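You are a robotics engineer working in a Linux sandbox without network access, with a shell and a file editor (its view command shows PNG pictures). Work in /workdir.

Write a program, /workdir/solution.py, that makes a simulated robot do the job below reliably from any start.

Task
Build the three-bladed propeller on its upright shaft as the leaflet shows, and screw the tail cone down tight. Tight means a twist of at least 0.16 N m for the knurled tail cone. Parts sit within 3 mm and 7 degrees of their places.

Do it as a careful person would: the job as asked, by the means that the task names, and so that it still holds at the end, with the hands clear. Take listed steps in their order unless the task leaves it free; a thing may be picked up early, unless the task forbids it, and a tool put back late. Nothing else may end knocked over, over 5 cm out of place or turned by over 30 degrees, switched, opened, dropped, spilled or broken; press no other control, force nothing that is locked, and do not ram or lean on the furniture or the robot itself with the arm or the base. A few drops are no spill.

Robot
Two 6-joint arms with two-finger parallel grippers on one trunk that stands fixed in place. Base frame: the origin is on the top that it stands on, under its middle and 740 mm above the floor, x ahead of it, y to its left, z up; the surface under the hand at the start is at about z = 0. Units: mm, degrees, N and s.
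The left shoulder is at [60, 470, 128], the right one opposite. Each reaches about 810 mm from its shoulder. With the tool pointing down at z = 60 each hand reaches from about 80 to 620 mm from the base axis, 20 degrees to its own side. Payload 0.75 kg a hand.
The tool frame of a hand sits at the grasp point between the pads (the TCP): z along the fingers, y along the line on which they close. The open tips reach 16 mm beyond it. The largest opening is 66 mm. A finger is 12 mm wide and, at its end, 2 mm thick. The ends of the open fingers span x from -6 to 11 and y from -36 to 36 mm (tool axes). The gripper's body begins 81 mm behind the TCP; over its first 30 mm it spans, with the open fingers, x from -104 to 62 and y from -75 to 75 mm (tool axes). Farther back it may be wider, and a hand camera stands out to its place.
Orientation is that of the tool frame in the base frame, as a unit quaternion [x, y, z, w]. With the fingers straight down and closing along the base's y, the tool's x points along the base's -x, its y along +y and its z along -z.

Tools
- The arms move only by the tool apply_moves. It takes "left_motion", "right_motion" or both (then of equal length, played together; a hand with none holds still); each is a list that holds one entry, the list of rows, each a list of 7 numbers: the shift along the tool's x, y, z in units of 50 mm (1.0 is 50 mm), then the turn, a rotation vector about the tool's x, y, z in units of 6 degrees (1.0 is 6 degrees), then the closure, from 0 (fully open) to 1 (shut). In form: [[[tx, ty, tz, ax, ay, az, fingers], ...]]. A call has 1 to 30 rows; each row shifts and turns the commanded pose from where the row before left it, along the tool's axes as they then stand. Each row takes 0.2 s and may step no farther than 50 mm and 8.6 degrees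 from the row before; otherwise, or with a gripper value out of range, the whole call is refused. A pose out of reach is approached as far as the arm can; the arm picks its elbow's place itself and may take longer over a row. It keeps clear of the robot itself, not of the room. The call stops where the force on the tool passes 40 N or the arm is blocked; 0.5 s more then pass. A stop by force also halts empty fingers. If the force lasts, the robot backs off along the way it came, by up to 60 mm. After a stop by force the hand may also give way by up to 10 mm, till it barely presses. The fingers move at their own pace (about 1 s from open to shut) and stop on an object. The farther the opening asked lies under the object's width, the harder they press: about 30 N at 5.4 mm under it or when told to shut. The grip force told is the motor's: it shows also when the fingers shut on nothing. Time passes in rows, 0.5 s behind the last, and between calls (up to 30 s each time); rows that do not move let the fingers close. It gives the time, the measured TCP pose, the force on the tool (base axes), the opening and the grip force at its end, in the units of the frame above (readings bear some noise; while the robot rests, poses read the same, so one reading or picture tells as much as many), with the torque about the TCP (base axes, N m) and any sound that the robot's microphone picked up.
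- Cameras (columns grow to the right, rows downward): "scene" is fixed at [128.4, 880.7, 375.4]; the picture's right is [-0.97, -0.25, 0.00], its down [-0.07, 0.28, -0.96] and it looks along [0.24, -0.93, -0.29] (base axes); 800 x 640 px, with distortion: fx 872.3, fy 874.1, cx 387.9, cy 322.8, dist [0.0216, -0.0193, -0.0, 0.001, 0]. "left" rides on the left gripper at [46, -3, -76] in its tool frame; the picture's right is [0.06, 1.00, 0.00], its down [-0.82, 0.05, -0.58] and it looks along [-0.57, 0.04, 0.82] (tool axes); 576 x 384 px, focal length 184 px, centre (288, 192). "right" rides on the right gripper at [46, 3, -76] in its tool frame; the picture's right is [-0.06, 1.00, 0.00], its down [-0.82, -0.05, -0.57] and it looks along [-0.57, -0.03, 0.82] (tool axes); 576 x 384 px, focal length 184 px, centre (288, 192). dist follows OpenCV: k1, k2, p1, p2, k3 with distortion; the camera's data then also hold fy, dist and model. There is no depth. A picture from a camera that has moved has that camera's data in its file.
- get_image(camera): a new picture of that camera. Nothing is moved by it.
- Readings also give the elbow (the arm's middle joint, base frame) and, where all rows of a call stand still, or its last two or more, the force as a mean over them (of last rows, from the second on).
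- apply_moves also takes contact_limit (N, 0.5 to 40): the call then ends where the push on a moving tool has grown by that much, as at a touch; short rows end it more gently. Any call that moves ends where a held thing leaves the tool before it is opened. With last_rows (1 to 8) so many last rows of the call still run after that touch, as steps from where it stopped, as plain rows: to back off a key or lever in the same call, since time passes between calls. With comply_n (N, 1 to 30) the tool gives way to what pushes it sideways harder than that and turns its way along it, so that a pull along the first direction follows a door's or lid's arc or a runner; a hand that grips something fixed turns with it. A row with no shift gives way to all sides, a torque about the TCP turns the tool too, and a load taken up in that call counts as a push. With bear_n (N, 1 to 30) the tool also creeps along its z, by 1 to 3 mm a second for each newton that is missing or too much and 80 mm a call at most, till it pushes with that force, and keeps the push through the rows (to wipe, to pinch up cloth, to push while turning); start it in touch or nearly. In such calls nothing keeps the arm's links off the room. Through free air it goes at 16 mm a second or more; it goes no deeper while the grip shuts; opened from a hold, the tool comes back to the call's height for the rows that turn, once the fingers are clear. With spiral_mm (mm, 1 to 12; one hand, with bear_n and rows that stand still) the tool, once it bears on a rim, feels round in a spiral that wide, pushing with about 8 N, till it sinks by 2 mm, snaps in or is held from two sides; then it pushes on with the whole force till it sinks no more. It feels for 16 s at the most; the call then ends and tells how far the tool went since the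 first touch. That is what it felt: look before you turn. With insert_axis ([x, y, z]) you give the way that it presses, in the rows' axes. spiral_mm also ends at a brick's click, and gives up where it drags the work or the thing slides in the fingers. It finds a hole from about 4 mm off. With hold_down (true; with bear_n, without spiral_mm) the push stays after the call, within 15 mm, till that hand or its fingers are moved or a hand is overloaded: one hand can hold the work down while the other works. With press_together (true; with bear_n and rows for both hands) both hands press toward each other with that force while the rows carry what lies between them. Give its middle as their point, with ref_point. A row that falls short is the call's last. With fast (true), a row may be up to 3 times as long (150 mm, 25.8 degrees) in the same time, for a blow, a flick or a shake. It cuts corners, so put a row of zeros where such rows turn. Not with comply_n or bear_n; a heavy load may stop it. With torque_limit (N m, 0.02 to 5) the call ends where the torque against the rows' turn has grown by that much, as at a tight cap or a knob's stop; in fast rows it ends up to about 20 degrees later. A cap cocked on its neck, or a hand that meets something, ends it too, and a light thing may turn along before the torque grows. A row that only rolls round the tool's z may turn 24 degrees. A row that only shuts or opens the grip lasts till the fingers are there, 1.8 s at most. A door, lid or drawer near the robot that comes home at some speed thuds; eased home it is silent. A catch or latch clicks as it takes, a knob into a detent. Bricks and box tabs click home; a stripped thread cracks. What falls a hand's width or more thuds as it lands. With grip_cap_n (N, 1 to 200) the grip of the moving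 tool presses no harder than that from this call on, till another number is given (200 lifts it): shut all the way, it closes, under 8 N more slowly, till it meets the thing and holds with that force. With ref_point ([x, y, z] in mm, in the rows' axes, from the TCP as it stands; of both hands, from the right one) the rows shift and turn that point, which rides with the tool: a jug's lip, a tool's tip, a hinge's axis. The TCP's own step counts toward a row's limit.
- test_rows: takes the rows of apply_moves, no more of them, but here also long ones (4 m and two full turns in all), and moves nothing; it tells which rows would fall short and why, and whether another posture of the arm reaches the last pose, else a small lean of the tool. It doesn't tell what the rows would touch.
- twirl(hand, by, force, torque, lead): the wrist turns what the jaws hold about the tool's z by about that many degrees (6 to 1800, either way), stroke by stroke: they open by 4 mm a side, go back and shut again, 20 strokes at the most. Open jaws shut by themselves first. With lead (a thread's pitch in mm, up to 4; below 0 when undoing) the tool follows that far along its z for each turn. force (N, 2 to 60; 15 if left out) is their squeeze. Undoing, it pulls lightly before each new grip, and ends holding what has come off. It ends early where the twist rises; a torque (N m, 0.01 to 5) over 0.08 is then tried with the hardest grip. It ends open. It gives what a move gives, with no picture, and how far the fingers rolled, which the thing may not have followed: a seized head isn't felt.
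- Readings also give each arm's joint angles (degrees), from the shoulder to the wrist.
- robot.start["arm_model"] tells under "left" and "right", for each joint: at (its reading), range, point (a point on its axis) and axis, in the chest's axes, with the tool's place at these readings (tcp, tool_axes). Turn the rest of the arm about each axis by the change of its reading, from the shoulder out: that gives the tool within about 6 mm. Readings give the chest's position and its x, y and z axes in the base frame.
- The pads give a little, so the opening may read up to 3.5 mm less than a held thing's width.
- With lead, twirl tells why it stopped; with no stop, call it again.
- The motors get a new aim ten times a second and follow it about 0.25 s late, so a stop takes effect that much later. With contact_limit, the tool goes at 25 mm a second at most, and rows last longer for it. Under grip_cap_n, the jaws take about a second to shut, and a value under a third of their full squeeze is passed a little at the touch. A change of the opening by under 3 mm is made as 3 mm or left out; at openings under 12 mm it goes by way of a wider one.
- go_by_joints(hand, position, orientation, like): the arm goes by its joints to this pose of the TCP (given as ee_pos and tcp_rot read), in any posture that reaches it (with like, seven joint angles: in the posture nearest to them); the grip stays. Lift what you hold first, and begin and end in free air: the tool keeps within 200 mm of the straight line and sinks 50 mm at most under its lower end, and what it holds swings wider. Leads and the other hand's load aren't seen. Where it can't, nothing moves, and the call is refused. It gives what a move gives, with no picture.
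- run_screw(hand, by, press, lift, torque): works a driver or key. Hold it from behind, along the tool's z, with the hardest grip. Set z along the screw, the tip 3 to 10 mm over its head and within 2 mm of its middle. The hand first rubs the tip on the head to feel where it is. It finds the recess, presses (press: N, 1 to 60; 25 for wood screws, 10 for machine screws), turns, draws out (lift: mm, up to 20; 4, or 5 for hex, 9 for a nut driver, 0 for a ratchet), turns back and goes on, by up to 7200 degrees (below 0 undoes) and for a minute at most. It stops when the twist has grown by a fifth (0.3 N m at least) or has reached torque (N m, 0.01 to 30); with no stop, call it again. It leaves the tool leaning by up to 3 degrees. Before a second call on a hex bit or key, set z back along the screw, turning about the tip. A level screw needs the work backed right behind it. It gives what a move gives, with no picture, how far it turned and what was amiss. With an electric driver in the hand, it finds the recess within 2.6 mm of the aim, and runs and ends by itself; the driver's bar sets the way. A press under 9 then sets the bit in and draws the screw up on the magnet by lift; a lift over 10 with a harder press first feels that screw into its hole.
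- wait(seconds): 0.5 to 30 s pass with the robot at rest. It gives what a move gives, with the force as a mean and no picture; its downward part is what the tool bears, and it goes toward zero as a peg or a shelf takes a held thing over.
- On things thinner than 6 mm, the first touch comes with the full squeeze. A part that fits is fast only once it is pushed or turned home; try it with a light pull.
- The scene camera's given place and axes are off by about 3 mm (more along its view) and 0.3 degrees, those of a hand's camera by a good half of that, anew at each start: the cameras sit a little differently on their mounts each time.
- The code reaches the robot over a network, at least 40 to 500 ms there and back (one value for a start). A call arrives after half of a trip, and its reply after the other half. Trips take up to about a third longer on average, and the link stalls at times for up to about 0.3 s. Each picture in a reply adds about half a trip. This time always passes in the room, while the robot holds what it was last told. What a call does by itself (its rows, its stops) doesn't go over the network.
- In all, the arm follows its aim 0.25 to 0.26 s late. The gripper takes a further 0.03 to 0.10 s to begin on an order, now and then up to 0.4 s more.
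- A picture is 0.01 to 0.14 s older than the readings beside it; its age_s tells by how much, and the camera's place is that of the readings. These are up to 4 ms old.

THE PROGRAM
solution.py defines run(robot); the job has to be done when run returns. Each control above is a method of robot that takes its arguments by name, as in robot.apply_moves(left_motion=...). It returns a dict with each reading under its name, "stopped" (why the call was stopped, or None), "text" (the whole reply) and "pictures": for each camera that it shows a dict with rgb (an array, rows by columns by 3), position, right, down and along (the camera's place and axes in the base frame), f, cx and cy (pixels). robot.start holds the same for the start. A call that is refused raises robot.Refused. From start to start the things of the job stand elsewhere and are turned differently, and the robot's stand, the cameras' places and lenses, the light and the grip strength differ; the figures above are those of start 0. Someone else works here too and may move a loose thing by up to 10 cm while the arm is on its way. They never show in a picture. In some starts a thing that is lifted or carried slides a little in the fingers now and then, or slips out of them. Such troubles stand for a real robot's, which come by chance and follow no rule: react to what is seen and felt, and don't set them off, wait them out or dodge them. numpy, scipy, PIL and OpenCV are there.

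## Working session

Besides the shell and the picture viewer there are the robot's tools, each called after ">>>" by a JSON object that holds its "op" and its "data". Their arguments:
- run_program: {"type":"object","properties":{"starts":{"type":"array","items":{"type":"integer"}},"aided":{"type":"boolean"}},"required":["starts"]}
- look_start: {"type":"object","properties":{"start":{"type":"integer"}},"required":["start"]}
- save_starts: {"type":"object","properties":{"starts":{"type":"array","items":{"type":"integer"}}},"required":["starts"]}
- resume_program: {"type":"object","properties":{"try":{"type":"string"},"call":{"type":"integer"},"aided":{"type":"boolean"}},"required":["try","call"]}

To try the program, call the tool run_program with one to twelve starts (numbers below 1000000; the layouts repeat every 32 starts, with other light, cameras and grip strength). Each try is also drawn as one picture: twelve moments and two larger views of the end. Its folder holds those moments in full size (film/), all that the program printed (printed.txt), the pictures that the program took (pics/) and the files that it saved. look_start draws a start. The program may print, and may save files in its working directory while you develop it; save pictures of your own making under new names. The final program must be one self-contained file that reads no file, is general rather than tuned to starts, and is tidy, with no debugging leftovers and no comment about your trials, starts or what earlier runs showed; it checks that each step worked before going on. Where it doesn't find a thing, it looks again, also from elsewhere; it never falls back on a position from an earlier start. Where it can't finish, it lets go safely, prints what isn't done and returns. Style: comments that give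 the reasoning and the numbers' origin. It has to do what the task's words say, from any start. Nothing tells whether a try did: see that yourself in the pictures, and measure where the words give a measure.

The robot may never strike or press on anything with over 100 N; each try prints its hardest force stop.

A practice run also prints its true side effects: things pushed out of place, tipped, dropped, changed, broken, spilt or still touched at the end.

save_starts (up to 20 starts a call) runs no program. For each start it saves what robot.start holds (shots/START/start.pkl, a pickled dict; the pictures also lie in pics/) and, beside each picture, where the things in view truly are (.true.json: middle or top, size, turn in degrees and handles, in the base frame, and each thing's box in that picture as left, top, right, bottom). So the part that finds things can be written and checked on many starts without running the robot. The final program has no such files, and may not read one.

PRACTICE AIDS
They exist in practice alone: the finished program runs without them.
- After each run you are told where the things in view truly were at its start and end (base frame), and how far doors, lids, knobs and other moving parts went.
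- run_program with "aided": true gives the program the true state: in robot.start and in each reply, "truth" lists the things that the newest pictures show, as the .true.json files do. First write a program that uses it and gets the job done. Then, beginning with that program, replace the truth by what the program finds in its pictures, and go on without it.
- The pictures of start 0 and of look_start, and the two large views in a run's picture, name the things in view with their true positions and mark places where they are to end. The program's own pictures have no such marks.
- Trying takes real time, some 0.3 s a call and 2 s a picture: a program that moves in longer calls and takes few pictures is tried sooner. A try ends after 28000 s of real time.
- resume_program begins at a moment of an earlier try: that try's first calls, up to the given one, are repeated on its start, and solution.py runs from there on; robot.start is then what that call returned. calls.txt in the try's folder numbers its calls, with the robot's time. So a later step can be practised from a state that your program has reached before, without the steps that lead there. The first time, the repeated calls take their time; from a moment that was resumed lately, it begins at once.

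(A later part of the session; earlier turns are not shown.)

>>> {"op": "run_program", "data": {"starts": [172,173,174,175,176,177,178,179,180,181,182,183]}}

```text
start 172: the program ran to its end; ended at 1087 s after 642 calls; force stops 0; side effects: none; picture: runs/047_start172/film.png
truly, at the start (base frame, mm): flanged stern bearing middle [396.0, 208.0, 26.0], turned -147.0 degrees; red thrust washer middle [270.0, 180.0, 22.0], turned -90.0 degrees; dowelled hub half middle [421.0, 42.0, 23.0], turned 76.0 degrees; propeller vane middle [216.0, -238.0, 14.0], turned -38.0 degrees; propeller vane middle [342.0, -204.0, 18.0], turned -52.0 degrees; propeller vane middle [486.0, -167.0, 10.0], turned -107.0 degrees; toothed hub half middle [478.0, -50.0, 20.0], turned -162.0 degrees; knurled tail cone middle [407.0, 151.0, 26.0], turned -166.0 degrees; blue shaft block middle [320.0, -25.0, 64.0], turned -90.0 degrees; propeller board middle [345.0, -25.0, 18.0], turned -90.0 degrees; propeller leaflet middle [628.0, -29.0, 133.0], turned -90.0 degrees; yellow duster middle [329.0, 456.0, 13.0], its own corners [[216.0, 380.0, 1.0], [433.0, 386.0, 1.0], [429.0, 541.0, 1.0], [228.0, 540.0, 1.0]], 40% lying open
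truly, at the end (base frame, mm): flanged stern bearing middle [320.0, -25.0, 52.0], turned -163.0 degrees; red thrust washer middle [320.0, -25.0, 68.0], turned -92.0 degrees; dowelled hub half middle [320.0, -25.0, 81.0], turned 149.0 degrees; propeller vane middle [320.0, -72.0, 85.0], turned -91.0 degrees; propeller vane middle [280.0, -1.0, 85.0], turned 149.0 degrees; propeller vane middle [361.0, -1.0, 85.0], turned 29.0 degrees; toothed hub half middle [320.0, -25.0, 92.0], turned 150.0 degrees; knurled tail cone middle [320.0, -25.0, 122.0], turned -132.0 degrees; propeller leaflet middle [628.0, -29.0, 133.0], turned -90.0 degrees; blue shaft block middle [320.0, -25.0, 64.0], turned -90.0 degrees; propeller board middle [345.0, -25.0, 18.0], turned -90.0 degrees
Starting over on a part: the bearing is not where it was
Starting over on a part: stopped in row 6 (left hand): the held thing left the tool
The propeller is built and its tail cone is tight.

start 173: the program ran to its end; ended at 813 s after 508 calls; force stops 0; side effects: none; picture: runs/047_start173/film.png
truly, at the start (base frame, mm): flanged stern bearing middle [304.0, 338.0, 26.0], turned -63.0 degrees; red thrust washer middle [270.0, 280.0, 22.0], turned -90.0 degrees; dowelled hub half middle [430.0, 166.0, 23.0], turned 6.0 degrees; propeller vane middle [221.0, 104.0, 16.0], turned -96.0 degrees; propeller vane middle [332.0, -132.0, 18.0], turned 83.0 degrees; propeller vane middle [431.0, 63.0, 18.0], turned 177.0 degrees; toothed hub half middle [443.0, 294.0, 22.0], turned -161.0 degrees; knurled tail cone middle [377.0, 308.0, 26.0], turned 90.0 degrees; blue shaft block middle [320.0, 75.0, 64.0], turned -90.0 degrees; propeller board middle [345.0, 75.0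, 18.0], turned -90.0 degrees; yellow duster middle [329.0, 556.0, 13.0], its own corners [[216.0, 480.0, 1.0], [433.0, 486.0, 1.0], [429.0, 641.0, 1.0], [228.0, 640.0, 1.0]], 40% lying open; propeller leaflet middle [611.0, 86.0, 133.0], turned -94.0 degrees
truly, at the end (base frame, mm): flanged stern bearing middle [320.0, 75.0, 52.0], turned -92.0 degrees; red thrust washer middle [320.0, 75.0, 68.0], turned -110.0 degrees; dowelled hub half middle [320.0, 75.0, 81.0], turned 28.0 degrees; propeller vane middle [319.0, 28.0, 85.0], turned -92.0 degrees; propeller vane middle [362.0, 97.0, 85.0], turned 28.0 degrees; propeller vane middle [280.0, 99.0, 85.0], turned 149.0 degrees; toothed hub half middle [320.0, 75.0, 92.0], turned 149.0 degrees; knurled tail cone middle [320.0, 75.0, 122.0], turned -123.0 degrees; yellow duster middle [329.0, 556.0, 13.0], its own corners [[216.0, 480.0, 1.0], [433.0, 486.0, 1.0], [429.0, 641.0, 1.0], [228.0, 640.0, 1.0]], 40% lying open; propeller leaflet middle [611.0, 86.0, 133.0], turned -94.0 degrees; blue shaft block middle [320.0, 75.0, 64.0], turned -90.0 degrees; propeller board middle [345.0, 75.0, 18.0], turned -90.0 degrees
Starting over on a part: stopped in row 6 (right hand): the held thing left the tool
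The propeller is built and its tail cone is tight.

start 174: the program ran to its end; ended at 1006 s after 635 calls; force stops 0; side effects: none; picture: runs/047_start174/film.png
truly, at the start (base frame, mm): flanged stern bearing middle [342.0, -24.0, 26.0], turned 75.0 degrees; red thrust washer middle [270.0, 280.0, 22.0], turned -90.0 degrees; dowelled hub half middle [454.0, -14.0, 23.0], turned 38.0 degrees; propeller vane middle [298.0, -107.0, 18.0], turned 168.0 degrees; propeller vane middle [376.0, -200.0, 16.0], turned -167.0 degrees; propeller vane middle [452.0, 160.0, 15.0], turned -177.0 degrees; toothed hub half middle [461.0, 82.0, 22.0], turned -96.0 degrees; knurled tail cone middle [440.0, 250.0, 26.0], turned -86.0 degrees; blue shaft block middle [320.0, 75.0, 64.0], turned -90.0 degrees; propeller board middle [345.0, 75.0, 18.0], turned -90.0 degrees; propeller leaflet middle [616.0, 183.0, 133.0], turned -89.0 degrees
truly, at the end (base frame, mm): flanged stern bearing middle [320.0, 74.0, 52.0], turned 72.0 degrees; dowelled hub half middle [320.0, 74.0, 81.0], turned 30.0 degrees; propeller vane middle [361.0, 98.0, 85.0], turned 30.0 degrees; propeller vane middle [279.0, 98.0, 85.0], turned 150.0 degrees; propeller vane middle [320.0, 28.0, 85.0], turned -90.0 degrees; toothed hub half middle [320.0, 74.0, 92.0], turned -90.0 degrees; knurled tail cone middle [320.0, 75.0, 122.0], turned -45.0 degrees; yellow duster middle [329.0, 556.0, 13.0], its own corners [[216.0, 480.0, 1.0], [433.0, 486.0, 1.0], [429.0, 641.0, 1.0], [228.0, 640.0, 1.0]], 40% lying open; propeller leaflet middle [616.0, 183.0, 133.0], turned -89.0 degrees; blue shaft block middle [320.0, 75.0, 64.0], turned -90.0 degrees; propeller board middle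 [345.0, 75.0, 18.0], turned -90.0 degrees
Starting over on a part: stopped in row 8 (left hand): the held thing left the tool
Starting over on a part: stopped in row 6 (left hand): the held thing left the tool
The propeller is built and its tail cone is tight.

start 175: the program ran to its end; ended at 959 s after 578 calls; force stops 0; side effects: none; picture: runs/047_start175/film.png
truly, at the start (base frame, mm): flanged stern bearing middle [228.0, 231.0, 26.0], turned -29.0 degrees; red thrust washer middle [270.0, 180.0, 22.0], turned -90.0 degrees; dowelled hub half middle [436.0, -39.0, 23.0], turned 54.0 degrees; propeller vane middle [191.0, -243.0, 6.0], turned 107.0 degrees; propeller vane middle [343.0, -197.0, 30.0], turned -90.0 degrees; propeller vane middle [440.0, 48.0, 18.0], turned 154.0 degrees; toothed hub half middle [478.0, 197.0, 18.0], turned -7.0 degrees; knurled tail cone middle [418.0, 131.0, 26.0], turned 98.0 degrees; blue shaft block middle [320.0, -25.0, 64.0], turned -90.0 degrees; propeller board middle [345.0, -25.0, 18.0], turned -90.0 degrees; propeller leaflet middle [621.0, -33.0, 133.0], turned -91.0 degrees; yellow duster middle [329.0, 456.0, 13.0], its own corners [[216.0, 380.0, 1.0], [433.0, 386.0, 1.0], [429.0, 541.0, 1.0], [228.0, 540.0, 1.0]], 40% lying open
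truly, at the end (base frame, mm): dowelled hub half middle [320.0, -25.0, 81.0], turned 31.0 degrees; propeller vane middle [361.0, -1.0, 85.0], turned 31.0 degrees; propeller vane middle [322.0, -72.0, 85.0], turned -89.0 degrees; propeller vane middle [279.0, -2.0, 85.0], turned 151.0 degrees; toothed hub half middle [321.0, -25.0, 92.0], turned -89.0 degrees; knurled tail cone middle [320.0, -25.0, 122.0], turned 108.0 degrees; yellow duster middle [329.0, 456.0, 13.0], its own corners [[216.0, 380.0, 1.0], [433.0, 386.0, 1.0], [429.0, 541.0, 1.0], [228.0, 540.0, 1.0]], 40% lying open; red tape gun middle [344.0, 729.0, 29.0], turned 10.0 degrees; propeller leaflet middle [621.0, -33.0, 133.0], turned -91.0 degrees; blue shaft block middle [320.0, -25.0, 64.0], turned -90.0 degrees; propeller board middle [345.0, -25.0, 18.0], turned -90.0 degrees
Starting over on a part: stopped in row 5 (right hand): the held thing left the tool
The propeller is built and its tail cone is tight.

start 176: the program ran to its end; ended at 702 s after 454 calls; force stops 0; side effects: none; picture: runs/047_start176/film.png
truly, at the start (base frame, mm): flanged stern bearing middle [264.0, 223.0, 26.0], turned -171.0 degrees; red thrust washer middle [270.0, 280.0, 22.0], turned -90.0 degrees; dowelled hub half middle [424.0, 141.0, 23.0], turned 115.0 degrees; propeller vane middle [173.0, 65.0, 6.0], turned 75.0 degrees; propeller vane middle [316.0, -198.0, 16.0], turned -170.0 degrees; propeller vane middle [441.0, -15.0, 18.0], turned -36.0 degrees; toothed hub half middle [382.0, 300.0, 22.0], turned -157.0 degrees; knurled tail cone middle [484.0, 235.0, 16.0], turned -160.0 degrees; blue shaft block middle [320.0, 75.0, 64.0], turned -90.0 degrees; propeller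 board middle [345.0, 75.0, 18.0], turned -90.0 degrees; yellow duster middle [329.0, 556.0, 13.0], its own corners [[216.0, 480.0, 1.0], [433.0, 486.0, 1.0], [429.0, 641.0, 1.0], [228.0, 640.0, 1.0]], 40% lying open; propeller leaflet middle [626.0, 86.0, 133.0], turned -89.0 degrees
truly, at the end (base frame, mm): flanged stern bearing middle [320.0, 75.0, 52.0], turned -179.0 degrees; dowelled hub half middle [321.0, 75.0, 81.0], turned 150.0 degrees; propeller vane middle [280.0, 98.0, 85.0], turned 150.0 degrees; propeller vane middle [361.0, 98.0, 85.0], turned 30.0 degrees; propeller vane middle [320.0, 27.0, 85.0], turned -91.0 degrees; toothed hub half middle [321.0, 75.0, 92.0], turned 150.0 degrees; knurled tail cone middle [320.0, 75.0, 122.0], turned -101.0 degrees; yellow duster middle [329.0, 556.0, 13.0], its own corners [[216.0, 480.0, 1.0], [433.0, 486.0, 1.0], [429.0, 641.0, 1.0], [228.0, 640.0, 1.0]], 40% lying open; propeller leaflet middle [626.0, 86.0, 133.0], turned -89.0 degrees; blue shaft block middle [320.0, 75.0, 64.0], turned -90.0 degrees; propeller board middle [345.0, 75.0, 18.0], turned -90.0 degrees
The propeller is built and its tail cone is tight.

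start 177: the program ran to its end; ended at 840 s after 528 calls; force stops 0; side effects: none; picture: runs/047_start177/film.png
truly, at the start (base frame, mm): flanged stern bearing middle [342.0, 275.0, 26.0], turned 98.0 degrees; red thrust washer middle [270.0, 230.0, 22.0], turned -90.0 degrees; dowelled hub half middle [435.0, 105.0, 23.0], turned 81.0 degrees; propeller vane middle [264.0, -189.0, 18.0], turned -104.0 degrees; propeller vane middle [423.0, -242.0, 16.0], turned -28.0 degrees; propeller vane middle [450.0, -146.0, 17.0], turned 2.0 degrees; toothed hub half middle [408.0, 234.0, 22.0], turned 7.0 degrees; knurled tail cone middle [454.0, -33.0, 26.0], turned -45.0 degrees; blue shaft block middle [320.0, 25.0, 64.0], turned -90.0 degrees; propeller board middle [345.0, 25.0, 18.0], turned -90.0 degrees; yellow duster middle [329.0, 506.0, 13.0], its own corners [[216.0, 430.0, 1.0], [433.0, 436.0, 1.0], [429.0, 591.0, 1.0], [228.0, 590.0, 1.0]], 40% lying open; propeller leaflet middle [621.0, 33.0, 133.0], turned -93.0 degrees
truly, at the end (base frame, mm): flanged stern bearing middle [320.0, 25.0, 52.0], turned 75.0 degrees; red thrust washer middle [320.0, 25.0, 68.0], turned -150.0 degrees; dowelled hub half middle [320.0, 25.0, 81.0], turned 29.0 degrees; propeller vane middle [320.0, -22.0, 85.0], turned -91.0 degrees; propeller vane middle [361.0, 48.0, 85.0], turned 29.0 degrees; propeller vane middle [280.0, 49.0, 85.0], turned 150.0 degrees; toothed hub half middle [320.0, 25.0, 92.0], turned 30.0 degrees; knurled tail cone middle [320.0, 25.0, 122.0], turned 122.0 degrees; yellow duster middle [329.0, 506.0, 13.0], its own corners [[216.0, 430.0, 1.0], [433.0, 436.0, 1.0], [429.0, 591.0, 1.0], [228.0, 590.0, 1.0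]], 40% lying open; red tape gun middle [344.0, 779.0, 29.0], turned 10.0 degrees; propeller leaflet middle [621.0, 33.0, 133.0], turned -93.0 degrees; blue shaft block middle [320.0, 25.0, 64.0], turned -90.0 degrees
The propeller is built and its tail cone is tight.

start 178: the program ran to its end; ended at 938 s after 497 calls; force stops 0; side effects: none; picture: runs/047_start178/film.png
truly, at the start (base frame, mm): flanged stern bearing middle [188.0, 186.0, 14.0], turned -80.0 degrees; red thrust washer middle [270.0, 180.0, 22.0], turned -90.0 degrees; dowelled hub half middle [460.0, 7.0, 23.0], turned 103.0 degrees; propeller vane middle [183.0, -64.0, 6.0], turned -128.0 degrees; propeller vane middle [313.0, -219.0, 18.0], turned 131.0 degrees; propeller vane middle [457.0, -225.0, 18.0], turned 113.0 degrees; toothed hub half middle [402.0, 101.0, 22.0], turned 174.0 degrees; knurled tail cone middle [455.0, -120.0, 26.0], turned -18.0 degrees; blue shaft block middle [320.0, -25.0, 64.0], turned -90.0 degrees; propeller board middle [345.0, -25.0, 18.0], turned -90.0 degrees; propeller leaflet middle [613.0, -28.0, 133.0], turned -91.0 degrees; yellow duster middle [329.0, 456.0, 13.0], its own corners [[216.0, 380.0, 1.0], [433.0, 386.0, 1.0], [429.0, 541.0, 1.0], [228.0, 540.0, 1.0]], 40% lying open
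truly, at the end (base frame, mm): flanged stern bearing middle [320.0, -25.0, 52.0], turned -43.0 degrees; red thrust washer middle [320.0, -25.0, 68.0], turned -99.0 degrees; dowelled hub half middle [320.0, -25.0, 81.0], turned 150.0 degrees; propeller vane middle [320.0, -72.0, 85.0], turned -90.0 degrees; propeller vane middle [279.0, -2.0, 85.0], turned 150.0 degrees; propeller vane middle [361.0, -2.0, 85.0], turned 30.0 degrees; toothed hub half middle [320.0, -25.0, 92.0], turned 150.0 degrees; knurled tail cone middle [320.0, -25.0, 122.0], turned 59.0 degrees; propeller leaflet middle [613.0, -28.0, 133.0], turned -91.0 degrees; blue shaft block middle [320.0, -25.0, 64.0], turned -90.0 degrees; propeller board middle [345.0, -25.0, 18.0], turned -90.0 degrees
The propeller is built and its tail cone is tight.

start 179: the program ran to its end; ended at 893 s after 511 calls; force stops 0; side effects: none; picture: runs/047_start179/film.png
truly, at the start (base frame, mm): flanged stern bearing middle [232.0, 88.0, 26.0], turned 176.0 degrees; red thrust washer middle [270.0, 180.0, 22.0], turned -90.0 degrees; dowelled hub half middle [442.0, -107.0, 23.0], turned 165.0 degrees; propeller vane middle [170.0, -15.0, 6.0], turned 123.0 degrees; propeller vane middle [347.0, -219.0, 18.0], turned -64.0 degrees; propeller vane middle [460.0, -242.0, 17.0], turned 28.0 degrees; toothed hub half middle [442.0, 192.0, 22.0], turned 81.0 degrees; knurled tail cone middle [443.0, -1.0, 26.0], turned 67.0 degrees; blue shaft block middle [320.0, -25.0, 64.0], turned -90.0 degrees; propeller board middle [345.0, -25.0, 18.0], turned -90.0 degrees; propeller leaflet middle [619.0, -10.0, 133.0], turned -89.0 degrees; yellow duster middle [328.0, 456.0, 13.0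], its own corners [[216.0, 380.0, 1.0], [433.0, 386.0, 1.0], [429.0, 541.0, 1.0], [228.0, 540.0, 1.0]], 40% lying open
truly, at the end (base frame, mm): flanged stern bearing middle [320.0, -25.0, 52.0], turned 174.0 degrees; red thrust washer middle [320.0, -25.0, 68.0], turned -132.0 degrees; dowelled hub half middle [320.0, -25.0, 81.0], turned 150.0 degrees; propeller vane middle [280.0, -1.0, 85.0], turned 149.0 degrees; propeller vane middle [320.0, -72.0, 85.0], turned -91.0 degrees; propeller vane middle [361.0, -2.0, 85.0], turned 30.0 degrees; toothed hub half middle [320.0, -25.0, 92.0], turned 30.0 degrees; knurled tail cone middle [320.0, -25.0, 122.0], turned -102.0 degrees; propeller leaflet middle [619.0, -10.0, 133.0], turned -89.0 degrees; blue shaft block middle [320.0, -25.0, 64.0], turned -90.0 degrees; propeller board middle [345.0, -25.0, 18.0], turned -90.0 degrees
The propeller is built and its tail cone is tight.

start 180: the program ran to its end; ended at 828 s after 471 calls; force stops 0; side effects: none; picture: runs/047_start180/film.png
truly, at the start (base frame, mm): flanged stern bearing middle [270.0, 105.0, 26.0], turned -90.0 degrees; red thrust washer middle [270.0, 180.0, 22.0], turned -90.0 degrees; dowelled hub half middle [431.0, -33.0, 23.0], turned 158.0 degrees; propeller vane middle [171.0, -32.0, 6.0], turned 106.0 degrees; propeller vane middle [342.0, -230.0, 18.0], turned 167.0 degrees; propeller vane middle [463.0, 75.0, 16.0], turned -8.0 degrees; toothed hub half middle [399.0, 199.0, 22.0], turned -1.0 degrees; knurled tail cone middle [503.0, 159.0, 14.0], turned 8.0 degrees; blue shaft block middle [320.0, -25.0, 64.0], turned -90.0 degrees; propeller board middle [345.0, -25.0, 18.0], turned -90.0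 degrees; propeller leaflet middle [621.0, -61.0, 133.0], turned -92.0 degrees; yellow duster middle [328.0, 456.0, 13.0], its own corners [[216.0, 380.0, 1.0], [433.0, 386.0, 1.0], [429.0, 541.0, 1.0], [228.0, 540.0, 1.0]], 40% lying open
truly, at the end (base frame, mm): flanged stern bearing middle [321.0, -25.0, 52.0], turned -98.0 degrees; red thrust washer middle [321.0, -25.0, 68.0], turned -21.0 degrees; dowelled hub half middle [321.0, -25.0, 81.0], turned 150.0 degrees; propeller vane middle [362.0, -1.0, 85.0], turned 30.0 degrees; propeller vane middle [280.0, -2.0, 85.0], turned 151.0 degrees; propeller vane middle [321.0, -72.0, 85.0], turned -90.0 degrees; toothed hub half middle [321.0, -25.0, 92.0], turned 30.0 degrees; knurled tail cone middle [321.0, -25.0, 122.0], turned -98.0 degrees; propeller leaflet middle [621.0, -61.0, 133.0], turned -92.0 degrees; blue shaft block middle [321.0, -25.0, 64.0], turned -90.0 degrees; propeller board middle [345.0, -25.0, 18.0], turned -90.0 degrees
The propeller is built and its tail cone is tight.

start 181: the program ran to its end; ended at 958 s after 569 calls; force stops 0; side effects: none; picture: runs/047_start181/film.png
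truly, at the start (base frame, mm): flanged stern bearing middle [362.0, 210.0, 20.0], turned -71.0 degrees; red thrust washer middle [220.0, 130.0, 22.0], turned -90.0 degrees; dowelled hub half middle [435.0, 2.0, 18.0], turned -11.0 degrees; propeller vane middle [123.0, -147.0, 6.0], turned -59.0 degrees; propeller vane middle [293.0, -247.0, 30.0], turned -90.0 degrees; propeller vane middle [410.0, -117.0, 16.0], turned -145.0 degrees; toothed hub half middle [372.0, 102.0, 22.0], turned 164.0 degrees; knurled tail cone middle [444.0, 94.0, 14.0], turned 101.0 degrees; blue shaft block middle [270.0, -75.0, 64.0], turned -90.0 degrees; propeller board middle [295.0, -75.0, 18.0], turned -90.0 degrees; propeller leaflet middle [575.0, -75.0, 133.0], turned -90.0 degrees; yellow duster middle [278.0, 406.0, 13.0], its own corners [[166.0, 330.0, 1.0], [383.0, 336.0, 1.0], [379.0, 491.0, 1.0], [178.0, 490.0, 1.0]], 40% lying open
truly, at the end (base frame, mm): flanged stern bearing middle [271.0, -75.0, 52.0], turned 166.0 degrees; dowelled hub half middle [271.0, -75.0, 81.0], turned -88.0 degrees; propeller vane middle [311.0, -51.0, 85.0], turned 31.0 degrees; propeller vane middle [229.0, -53.0, 85.0], turned 151.0 degrees; propeller vane middle [272.0, -123.0, 85.0], turned -89.0 degrees; toothed hub half middle [271.0, -75.0, 92.0], turned 151.0 degrees; knurled tail cone middle [271.0, -75.0, 122.0], turned 146.0 degrees; yellow duster middle [278.0, 406.0, 13.0], its own corners [[166.0, 330.0, 1.0], [383.0, 336.0, 1.0], [379.0, 491.0, 1.0], [178.0, 490.0, 1.0]], 40% lying open; red tape gun middle [294.0, 679.0, 29.0], turned 10.0 degrees; propeller leaflet middle [575.0, -75.0, 133.0], turned -90.0 degrees; propeller board middle [295.0, -75.0, 18.0],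 turned -90.0 degrees; blue shaft block middle [271.0, -75.0, 64.0], turned -90.0 degrees
Starting over on a part: the vane has moved
The propeller is built and its tail cone is tight.

start 182: the program ran to its end; ended at 1057 s after 631 calls; force stops 0; side effects: none; picture: runs/047_start182/film.png
truly, at the start (base frame, mm): flanged stern bearing middle [301.0, 204.0, 26.0], turned -157.0 degrees; red thrust washer middle [270.0, 280.0, 22.0], turned -90.0 degrees; dowelled hub half middle [479.0, 291.0, 20.0], turned 27.0 degrees; propeller vane middle [214.0, -164.0, 13.0], turned 11.0 degrees; propeller vane middle [343.0, -97.0, 30.0], turned -90.0 degrees; propeller vane middle [467.0, 24.0, 15.0], turned -12.0 degrees; toothed hub half middle [360.0, 290.0, 22.0], turned -90.0 degrees; knurled tail cone middle [512.0, 174.0, 14.0], turned 2.0 degrees; blue shaft block middle [320.0, 75.0, 64.0], turned -90.0 degrees; propeller board middle [345.0, 75.0, 18.0], turned -90.0 degrees; propeller leaflet middle [625.0, 44.0, 133.0], turned -90.0 degrees; yellow duster middle [328.0, 556.0, 13.0], its own corners [[216.0, 480.0, 1.0], [433.0, 486.0, 1.0], [429.0, 641.0, 1.0], [228.0, 640.0, 1.0]], 40% lying open
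truly, at the end (base frame, mm): flanged stern bearing middle [319.0, 76.0, 52.0], turned -169.0 degrees; red thrust washer middle [319.0, 76.0, 68.0], turned -106.0 degrees; dowelled hub half middle [319.0, 76.0, 81.0], turned 31.0 degrees; propeller vane middle [319.0, 29.0, 85.0], turned -90.0 degrees; propeller vane middle [278.0, 100.0, 85.0], turned 151.0 degrees; propeller vane middle [360.0, 100.0, 85.0], turned 30.0 degrees; toothed hub half middle [319.0, 76.0, 92.0], turned -90.0 degrees; knurled tail cone middle [319.0, 76.0, 122.0], turned 13.0 degrees; yellow duster middle [328.0, 556.0, 13.0], its own corners [[216.0, 480.0, 1.0], [433.0, 486.0, 1.0], [429.0, 641.0, 1.0], [228.0, 640.0, 1.0]], 40% lying open; blue shaft block middle [319.0, 76.0, 64.0], turned -90.0 degrees; propeller board middle [344.0, 76.0, 18.0], turned -90.0 degrees; propeller leaflet middle [625.0, 44.0, 133.0], turned -90.0 degrees
Starting over on a part: stopped in row 6 (left hand): the held thing left the tool
Starting over on a part: stopped in row 7 (left hand): the held thing left the tool
Starting over on a part: stopped in row 8 (left hand): the held thing left the tool
The propeller is built and its tail cone is tight.

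start 183: the program ran to its end; ended at 961 s after 540 calls; force stops 0; side effects: none; picture: runs/047_start183/film.png
truly, at the start (base frame, mm): flanged stern bearing middle [296.0, 157.0, 26.0], turned 73.0 degrees; red thrust washer middle [270.0, 230.0, 22.0], turned -90.0 degrees; dowelled hub half middle [436.0, 24.0, 23.0], turned -121.0 degrees; propeller vane middle [204.0, -156.0, 9.0], turned 88.0 degrees; propeller vane middle [343.0, -147.0, 30.0], turned -90.0 degrees; propeller vane middle [416.0, -185.0, 18.0], turned -109.0 degrees; toothed hub half middle [447.0, 249.0, 22.0], turned -176.0 degrees; knurled tail cone middle [451.0, -38.0, 26.0], turned 50.0 degrees; blue shaft block middle [320.0, 25.0, 64.0], turned -90.0 degrees; propeller board middle [345.0, 25.0, 18.0], turned -90.0 degrees; propeller leaflet middle [612.0, 61.0, 133.0], turned -91.0 degrees; yellow duster middle [328.0, 506.0, 13.0], its own corners [[216.0, 430.0, 1.0], [433.0, 436.0, 1.0], [429.0, 591.0, 1.0], [228.0, 590.0, 1.0]], 40% lying open
truly, at the end (base frame, mm): flanged stern bearing middle [320.0, 24.0, 52.0], turned 61.0 degrees; dowelled hub half middle [321.0, 25.0, 81.0], turned -89.0 degrees; propeller vane middle [279.0, 48.0, 85.0], turned 151.0 degrees; propeller vane middle [321.0, -22.0, 85.0], turned -89.0 degrees; propeller vane middle [361.0, 49.0, 85.0], turned 31.0 degrees; toothed hub half middle [321.0, 25.0, 92.0], turned 151.0 degrees; knurled tail cone middle [320.0, 25.0, 122.0], turned -135.0 degrees; yellow duster middle [328.0, 506.0, 13.0], its own corners [[216.0, 430.0, 1.0], [433.0, 436.0, 1.0], [429.0, 591.0, 1.0], [228.0, 590.0, 1.0]], 40% lying open; propeller leaflet middle [612.0, 61.0, 133.0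], turned -91.0 degrees; red tape gun middle [344.0, 779.0, 29.0], turned 10.0 degrees; blue shaft block middle [320.0, 25.0, 64.0], turned -90.0 degrees
The propeller is built and its tail cone is tight.
```

```bash
cd /workdir && cp solution.py bak/solution_047.py; ls runs/047_start175 runs/047_start175/film; cat runs/047_start175/printed.txt; tail -5 runs/047_start175/calls.txt | cut -c1-200
```

```text
runs/047_start175:
calls.txt
film
film.png
pics
printed.txt
solution.py

runs/047_start175/film:
00_0s.png
01_25s.png
02_89s.png
03_117s.png
04_175s.png
05_217s.png
06_323s.png
07_399s.png
08_548s.png
09_678s.png
10_891s.png
11_959s.png
Starting over on a part: stopped in row 5 (right hand): the held thing left the tool
The propeller is built and its tail cone is tight.
574 948.7 s get_image
575 949.9 s apply_moves
576 950.7 s apply_moves
577 957.3 s apply_moves
578 958.5 s apply_moves
```

View /workdir/runs/047_start175/film.png

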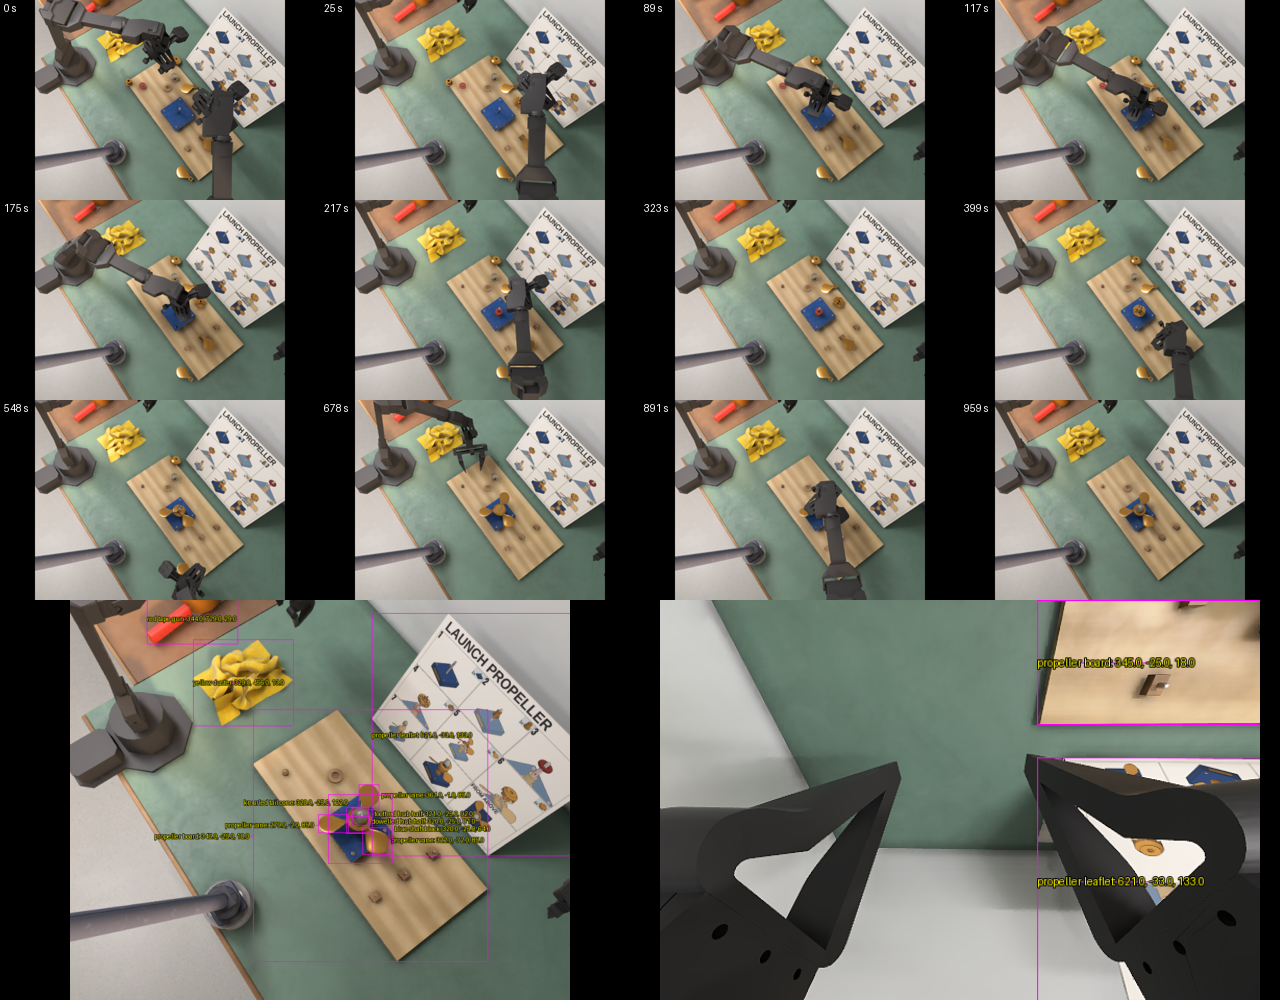

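```bash
cd /workdir && cat src/c_arm.py
```

```text
# ---------------------------------------------------------------------------- the arms

# Link lengths and limits follow robot.start['arm_model']. The six joints are waist,
# shoulder, elbow, forearm roll, wrist pitch and wrist roll.
SHOULDERS = {'left': (60, 470, 128), 'right': (60, -470, 128)}
UPPER_ARM, FOREARM, HAND = (59.54, 0, 300.03), 300, 199.75
JOINT_AXES = (2, 1, 1, 2, 1, 2)
LEVERS = ((0, 0, 0), UPPER_ARM, (0, 0, FOREARM), (0, 0, 0), (0, 0, 0), (0, 0, HAND))
CAMERAS = {'left': (46.45, -2.78, -76.1), 'right': (46.45, 2.78, -76.1)}  # in tool axes
DOWN = turn(1, 180)  # fingers down, closing along y
# Friction keeps a moving joint this far behind its aim. The shoulder, which bears the
# most, lags three times as much when it lifts (negative way) as when it lowers.
LAG_FORWARD = np.array([.1, .4, .3, .25, .2, .15])
LAG_BACKWARD = np.array([.1, 1.4, .3, .25, .2, .15])
FOLD = np.array([0, -.5, 1, 0, -.5, 0])  # draws the hand straight toward the shoulder
WIDEST = 33  # half the largest opening
TIP, TIP_MIDDLE = 16, 3.5  # the fingertips' z, and the x of their middle


def links(side, joints):
    """The frame of each joint and, last, of the tool."""
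    frames, T = [], shift(*SHOULDERS[side])
    for axis, angle, lever in zip(JOINT_AXES, np.moveaxis(joints, -1, 0), LEVERS):
        frames.append(T @ turn(axis, angle))
        T = frames[-1] @ shift(*lever)
    return np.array([*frames, T])


def tool_pose(side, joints):
    return links(side, joints)[-1]


def joints_for(side, T):
    """Elbow-up joint angles for a tool pose; the elbow is straight if it is out of reach."""
    x, y, z = np.moveaxis(T[..., :3, 3] - HAND * T[..., :3, 2] - SHOULDERS[side], -1, 0)
    upper, kink = np.hypot(*UPPER_ARM[::2]), np.arctan2(*UPPER_ARM[::2])
    waist, radius = np.arctan2(y, x) / DEG, np.hypot(x, y)
    cosine = (radius ** 2 + z ** 2 - upper ** 2 - FOREARM ** 2) / (2 * upper * FOREARM)
    bend = np.arccos(np.clip(cosine, -1, 1))
    lean = np.arctan2(radius, z) - np.arctan2(FOREARM * np.sin(bend),
                                              upper + FOREARM * np.cos(bend))
    W = turn(1, -(lean + bend) / DEG) @ turn(2, -waist) @ T
    return np.stack([waist * DEG, lean - kink, bend + kink,
                     np.arctan2(W[..., 1, 2], W[..., 0, 2]),
                     np.arccos(np.clip(W[..., 2, 2], -1, 1)),
                     np.arctan2(W[..., 2, 1], -W[..., 2, 0])], -1) / DEG


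def joint_motions(side, joints, point=(0, 0, 0)):
    """The step of a tool point for a degree of each joint (columns), and the torque
    (N m) that the arm's weight puts on each joint, with guessed masses."""
    frames = links(side, joints)
    pivots = frames[:6, ..., :3, 3]
    axes = np.array([frames[i, ..., :3, axis] for i, axis in enumerate(JOINT_AXES)])
    levers = (frames[-1] @ (*point, 1))[..., :3] - pivots
    motions = np.concatenate([np.cross(axes, levers) * DEG, axes], -1)
    torques = np.zeros(pivots.shape[:-1])
    for newtons, centre, last in ((8, pivots[1:3].mean(0), 1), (9, pivots[2:4].mean(0), 2),
                                  (10, (frames[-1] @ (-15, 0, -120, 1))[..., :3], 5)):
        moments = np.cross(centre - pivots, (0, 0, -newtons / 1000))
        torques[:last + 1] += (moments * axes).sum(-1)[:last + 1]
    return np.moveaxis(motions, 0, -1), np.moveaxis(torques, 0, -1)


def finger_solids(half):
    """The tapering end and the broad base of the finger on the +y side."""
    return [np.vstack([box((-1.5, 8.45), (half, half + 1.6), (TIP,)),
                       box((-18, 18), (half + 4.6, half + 21.6), (-30,))]),
            np.vstack([box((-20, 20), (half + 3.5, half + 23), (-30,)),
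                       box((-29, 32), (half + 4, half + 27), (-48, -62))])]


def both(solids):
    return [solid * (1, side, 1) for solid in solids for side in (1, -1)]


# Rail, hand camera, the housing opposite it and the wrist, each 4 mm larger than life.
BODY = [box((-29, 29), (-79, 79), (-109, -77)), box((0, 68), (-22, 22), (-109, -68)),
        box((-126, 0), (-30, 30), (-154, -94)), box((-49, 49), (-49, 49), (-240, -109))]


class Drift:
    """Learns how far an arm's true pose lies from the one it reads.

    A Gaussian process over the joints: a shift of the base, an offset and a sag under
    weight in each joint, and a small smooth rest. The spreads are those met in pictures.
    """
    PARAMETERS = spread(6, 6, 1.5, 1, 1, 1, 2, 1, 2.5, .01, .15, .2, .5, .4, .3)
    REST = spread(.7, .7, .7, .2, .2, .2)
    PLAY = spread(.3, .3, .3, .1, .1, .1)
    SCALE = np.array([20, 20, 20, 25, 25, 70])

    def __init__(self, side):
        self.side = side
        self.joints, self.features = np.zeros((0, 6)), np.zeros((0, 15))
        self.errors, self.noise, self.inverse = np.zeros(0), np.zeros((0, 0)), np.zeros((0, 0))

    def _features(self, joints):
        motions, torques = joint_motions(self.side, joints)
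        base = np.broadcast_to(np.eye(6, 3), motions.shape[:-1] + (3,))
        return np.concatenate([base, motions, motions * torques[..., None, :]], -1)

    def _near(self, joints):
        return np.exp(-length((joints[..., None, :] - self.joints) / self.SCALE) ** 2 / 2)

    def _kernel(self, joints, features):
        return (features @ self.PARAMETERS @ self.features.T
                + np.kron(self._near(joints), self.REST))

    def error(self, joints):
        """The step from the read pose to the true one."""
        weights = self.inverse @ self.errors
        return (self._features(joints) @ (self.PARAMETERS @ self.features.T @ weights)
                + self._near(joints) @ weights.reshape(-1, 6) @ self.REST)

    def doubt(self, joints):
        """The covariance of that step."""
        features = self._features(joints)
        kernel = self._kernel(joints[None], features)
        return (features @ self.PARAMETERS @ features.T + self.REST + self.PLAY
                - kernel @ self.inverse @ kernel.T)

    def learn(self, joints, error, covariance):
        self.joints = np.vstack([self.joints, joints])
        self.features = np.vstack([self.features, self._features(joints)])
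        self.errors = np.r_[self.errors, error]
        self.noise = np.pad(self.noise, (0, 6))
        self.noise[-6:, -6:] = covariance + self.PLAY
        self.inverse = np.linalg.inv(self._kernel(self.joints, self.features) + self.noise)


class Arm:
    """One arm with its gripper and camera. Poses given to it are true ones."""

    def __init__(self, robot, side):
        self.robot, self.side = robot, side
        self.note(robot.start)
        self.aim = self.read  # rows count from the last commanded pose
        self.closure, self.load = 0., None
        # The place told with each picture is off by a millimetre that is fixed in base axes.
        told = camera_pose(robot.start['pictures'][side])
        self.given_mount = frame(self.read[:3, :3].T @ told[:3, :3], CAMERAS[side])
        self.told_error = gap(self.read @ self.given_mount, told)[:3]
        self.mount, self.gain = self.given_mount, np.ones(3)
        self.drift = Drift(side)
        self.trim = np.zeros(6)
        self.play = np.zeros(6)  # what the last picture showed beyond the drift
        self.barred = np.zeros((0, 6))  # postures that the robot has refused

    def note(self, reply):
        self.read = frame(Rotation.from_quat(reply[self.side + '_tcp_rot']).as_matrix(),
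                          reply[self.side + '_ee_pos'])
        self.half = reply[self.side + '_grip_width'] / 2
        self.force = np.array(reply[self.side + '_wrist_force'])
        self.twist = -self.read[:3, 2] @ reply[self.side + '_torque']  # against tightening

    @property
    def joints(self):
        return joints_for(self.side, self.read)

    @property
    def pose(self):
        return nudge(self.read, self.drift.error(self.joints) + self.play)

    @property
    def push(self):
        """The force against the waist's swing and against the shoulder's way down. Friction
        reads as up to 30 N along the arm's reach, but as only 3 and 6 N in these."""
        ways = joint_motions(self.side, self.joints)[0][:3, :2].T
        return -ways @ self.force / length(ways)

    @property
    def resting(self):
        return self.push[1] > 9

    @property
    def touching(self):
        return (abs(self.push) > (5, 9)).any() or length(self.force) > 31

    def joints_at(self, pose):
        """The joint readings at which the tool truly has this pose."""
        joints = joints_for(self.side, pose)
        for _ in range(2):
            joints = joints_for(self.side, nudge(pose, -self.drift.error(joints) - self.play))
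        return joints

    def motion(self, rows):
        """Shifts and turns in tool axes, in the form and units that the robot takes."""
        return {self.side + '_motion': [
            [[float(v) for v in (*row[:3] / 50, *row[3:] / 6, self.closure)] for row in rows]]}

    def allowed(self, pose):
        """Asks whether the robot, which keeps clear of itself, would go 5 mm beyond this
        pose. If not, the posture is barred from then on."""
        joints = self.joints_at(pose @ shift(z=5))
        aims = [self.aim, *tool_pose(self.side, np.linspace(self.joints, joints, 13)[1:])]
        rows = [gap(np.eye(4), invert(a) @ b) for a, b in zip(aims, aims[1:])]
        try:
            if 'short' not in self.robot.test_rows(**self.motion(rows))['text']:
                return True
        except self.robot.Refused:  # too long a way to be tested
            return True
        self.barred = np.vstack([self.barred, self.joints_at(pose)])
        return False

    def play_rows(self, rows, **limits):
        """Plays the rows; returns why the call stopped, if it did."""
        try:
            reply = self.robot.apply_moves(**self.motion(rows), **limits)
        except self.robot.Refused as refusal:
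            self.aim = self.read
            raise Trouble(str(refusal)) from refusal
        self.note(reply)
        if reply['stopped']:
            self.aim = self.read
        return reply['stopped']

    def send(self, aims):
        """Plays the aims as rows of at most 50 mm and 8.6 degrees, 30 to a call."""
        rows = []
        for aim in aims:
            start, step = self.aim, gap(self.aim, aim)
            count = int(max(length(step[:3]) / 48, length(step[3:]) / 8.4)) + 1
            for i in range(1, count + 1):
                row = invert(self.aim) @ nudge(start, step * i / count)
                self.aim = nudge(start, step * i / count)
                rows.append(gap(np.eye(4), row))
        for first in range(0, len(rows), 30):
            stopped = self.play_rows(rows[first:first + 30])
            if stopped:
                raise Trouble(stopped.split(';')[0])

    def drive(self, path, dwell=2, free=True):
        """Follows joint angles, aiming ahead by the lag; at rest it aims at the end,
        toward which the joints go on creeping. free says that nothing holds the hand back."""
        path = np.array(path)
        steps = np.diff(np.vstack([self.joints, path]), axis=0)
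        if abs(steps).max() > 90:
            raise Trouble('the wrist is at the end of its range')
        way = np.clip(steps / .2, -1, 1)
        ahead = path + way * np.where(way > 0, LAG_FORWARD, LAG_BACKWARD)
        self.send(tool_pose(self.side, [*ahead, *[ahead[-1]] * dwell, path[-1]] + self.trim))
        short = gap(self.read, self.aim)
        free = free and not self.touching
        if free and (length(short[:2]) > 8 or abs(short[2]) > 19 or length(short[3:]) > 3):
            # More than friction explains: the robot has cut the rows short to keep clear
            # of itself, and counts the next ones from where it is.
            self.aim = tool_pose(self.side, self.joints + self.trim)
        elif free:  # the hand's weight pulls each joint a little off its aim
            self.trim = np.clip(self.trim + .5 * (path[-1] - self.joints), -1, 1)
            # Near full stretch, an aim that has strayed by 2 mm is degrees of the elbow.
            aim = joints_for(self.side, self.aim)
            lag = aim[2] - self.joints[2]
            self.aim = tool_pose(self.side, aim - (lag - np.clip(lag, -1, 1)) * FOLD)

    def catch_up(self):
        """With each push, the pose from which the robot counts its rows strays a little from
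        the aim kept here. Over several long moves that shows, while friction evens out."""
        if not self.touching:
            self.aim = shift(*-.25 * gap(self.read, self.aim, (0, 0, -HAND))[:3]) @ self.aim

    def line(self, goal, pace=8, free=True):
        """Goes straight to a pose, at pace mm a row."""
        start = self.pose
        step = gap(start, goal)
        count = int(max(length(step[:3]) / pace, length(step[3:]) / 5)) + 1
        shares = np.arange(1, count + 1)[:, None] / count
        self.drive(self.joints_at(nudge(np.array([start] * count), shares * step)), free=free)

    def settle(self, goal, point=(0, 0, TIP), across=.6, height=1.5, rounds=8):
        """Works a tool point onto its place. The big joints slip in steps of 2 mm or so,
        so the light wrist, which turns a third of a degree for a mm, takes up the rest."""
        tolerance = np.array([across, across, height, 1.5, 1.5, .8])
        if (abs(gap(self.pose, goal, point)) > (5, 5, 6, 2.5, 2.5, 10)).any():
            self.line(goal, 5)
        for _ in range(rounds):
            miss = gap(self.pose, goal, point) / tolerance
            if max(length(miss[:2]), abs(miss[2]), length(miss[3:5]), abs(miss[5])) < 1:
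                return True
            if self.resting and miss[2] < 0:
                break
            motions = joint_motions(self.side, self.joints, point)[0] / tolerance[:, None]
            effort = np.diag([2, 1.5, 1.5, .2, .2, .1])
            change = np.linalg.solve(motions.T @ motions + effort ** 2, motions.T @ miss)
            self.drive([self.joints + change], dwell=3)
        return False

    def sink(self, degrees):
        """Aims the shoulder alone this much lower. The shaft's top is about level with
        the shoulder, so that goes straight down, and no other joint slips meanwhile."""
        aim = joints_for(self.side, self.aim)
        self.send(tool_pose(self.side, aim + np.outer((.5, 1, 1), (0, degrees, 0, 0, 0, 0))))

    def lift(self, height):
        """Goes up by the shoulder alone, which works at any reach."""
        start = self.joints
        by = height / joint_motions(self.side, start)[0][2, 1]
        self.drive(start + np.outer(np.linspace(0, by, int(height / 6) + 2)[1:], np.eye(6)[1]))

    def wiggle(self):
        """Swings the fingertips round a small circle, twice. One degree is 3.5 mm, of
        which friction swallows half."""
        phase = np.linspace(0, 4 * np.pi, 21)
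        swing = np.outer(np.sin(phase), np.eye(6)[3]) + np.outer(np.cos(phase), np.eye(6)[4])
        swing *= np.minimum(1, 2.5 * np.sin(phase / 4))[:, None]
        self.send(tool_pose(self.side, joints_for(self.side, self.aim) + swing))

    def feel_for_hole(self):
        """Presses straight down and lets the robot's own spiral search for the bore."""
        self.play_rows(np.zeros((3, 6)), bear_n=5, spiral_mm=5,
                       insert_axis=(-self.pose[2, :3]).tolist())
        self.aim = self.read

    def roll(self, to, pace=23, **limits):
        """Turns the last joint alone toward this angle, at pace degrees a row, in one call.
        Returns whether it was stopped."""
        by = np.clip(to - joints_for(self.side, self.aim)[5], -30 * pace, 30 * pace)
        count = min(int(abs(by) / pace) + 1, 30)
        self.aim = self.aim @ turn(2, by)
        return bool(self.play_rows(np.tile((0, 0, 0, 0, 0, by / count), (count, 1)), **limits))

    def ease(self):
        """Takes the strain off, so that the hand doesn't spring away when it lets go."""
        self.send([tool_pose(self.side, self.joints + self.trim)])

    def grip(self, half):
        """Sets half the opening; 0 shuts with the full squeeze."""
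        closure = float(np.clip(1 - half / WIDEST, 0, 1))
        if closure != self.closure:
            self.closure = closure
            self.send([self.aim] * 3)

    def picture(self):
        """A new picture; it also tells where the joints have crept to meanwhile."""
        picture = self.robot.get_image(camera=self.side)['pictures'][self.side]
        self.read = shift(*-self.told_error) @ camera_pose(picture) @ invert(self.given_mount)
        return picture | {'read': self.read}

    def calibrate(self, pictures):
        """Finds the camera's true place, which is up to 2 mm off, from the open fingers,
        and a first colour balance from their nearly neutral black."""
        corners = np.concatenate([p['rgb'][335:380, columns].reshape(-1, 3) for p in pictures
                                  for columns in (slice(10, 60), slice(-60, -10))])
        black = np.median(corners, 0) + 1.
        self.gain = black[1] / black * np.exp([.02, 0, -.08])
        fingers = Shape(both(finger_solids(self.half)[:1]), step=1,
                        keep=lambda p: p[:, 2] > -24)
        targets = [Target(View(p, self.given_mount, self.gain), fingers, np.eye(4),
                          ('black', 'not black')) for p in pictures]
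        about = self.given_mount[:3, 3]
        step, _, _ = fit(targets, about, spread(2, 2, 2, .11, .11, .11),
                         (5, 4, 2.5, 1.5, 1, .7, .7))
        self.mount = invert(nudge(np.eye(4), step, about)) @ self.given_mount

    def view(self, picture):
        """The picture at the pose that the drift predicts, with the fingers masked."""
        read = picture['read']
        joints = joints_for(self.side, read)
        tool = nudge(read, self.drift.error(joints))
        view = View(picture, tool @ self.mount, self.gain)
        view.read, view.joints = read, joints
        view.cover(both(finger_solids(self.half)), tool)
        return view

    def locate(self, view, landmarks):
        """Corrects the view's pose by the landmarks in it, and learns from that."""
        covariance = self.drift.doubt(view.joints)
        tool = nudge(view.read, self.drift.error(view.joints))
        view.pose = tool @ self.mount
        doubt = np.sqrt(np.trace(covariance[:3, :3])) + 3 * np.sqrt(np.trace(covariance[3:, 3:]))
        blurs = [b for b in (12, 9, 6, 4) if b < doubt] + [2.5, 1.5, 1, .7]
        step = np.zeros(6)
        if len(blurs) > 4:  # only the big two-coloured outlines are safe from far off
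            step = fit(landmarks[:2], tool[:3, 3], covariance, blurs[:-2])[0]
        prior = covariance + spread(.4, .4, .4, .1, .1, .1)
        rough = nudge(np.eye(4), step, tool[:3, 3])
        moved = [Target(view, t.shape, rough @ t.pose, t.sides,
                        [(shape, rough @ pose) for shape, pose in t.blockers])
                 for t in landmarks]
        step, share, information = fit(moved, tool[:3, 3], prior, blurs[-4:])
        self.play = np.zeros(6)
        if share < .4:
            return False
        true = invert(nudge(rough, step, tool[:3, 3])) @ tool
        view.pose = true @ self.mount
        noise = np.linalg.inv(information + spread(*[1 / 30] * 3, *[1 / 10] * 3))
        self.drift.learn(view.joints, gap(view.read, true), noise)
        self.play = gap(view.read, true) - self.drift.error(view.joints)
        return True
```

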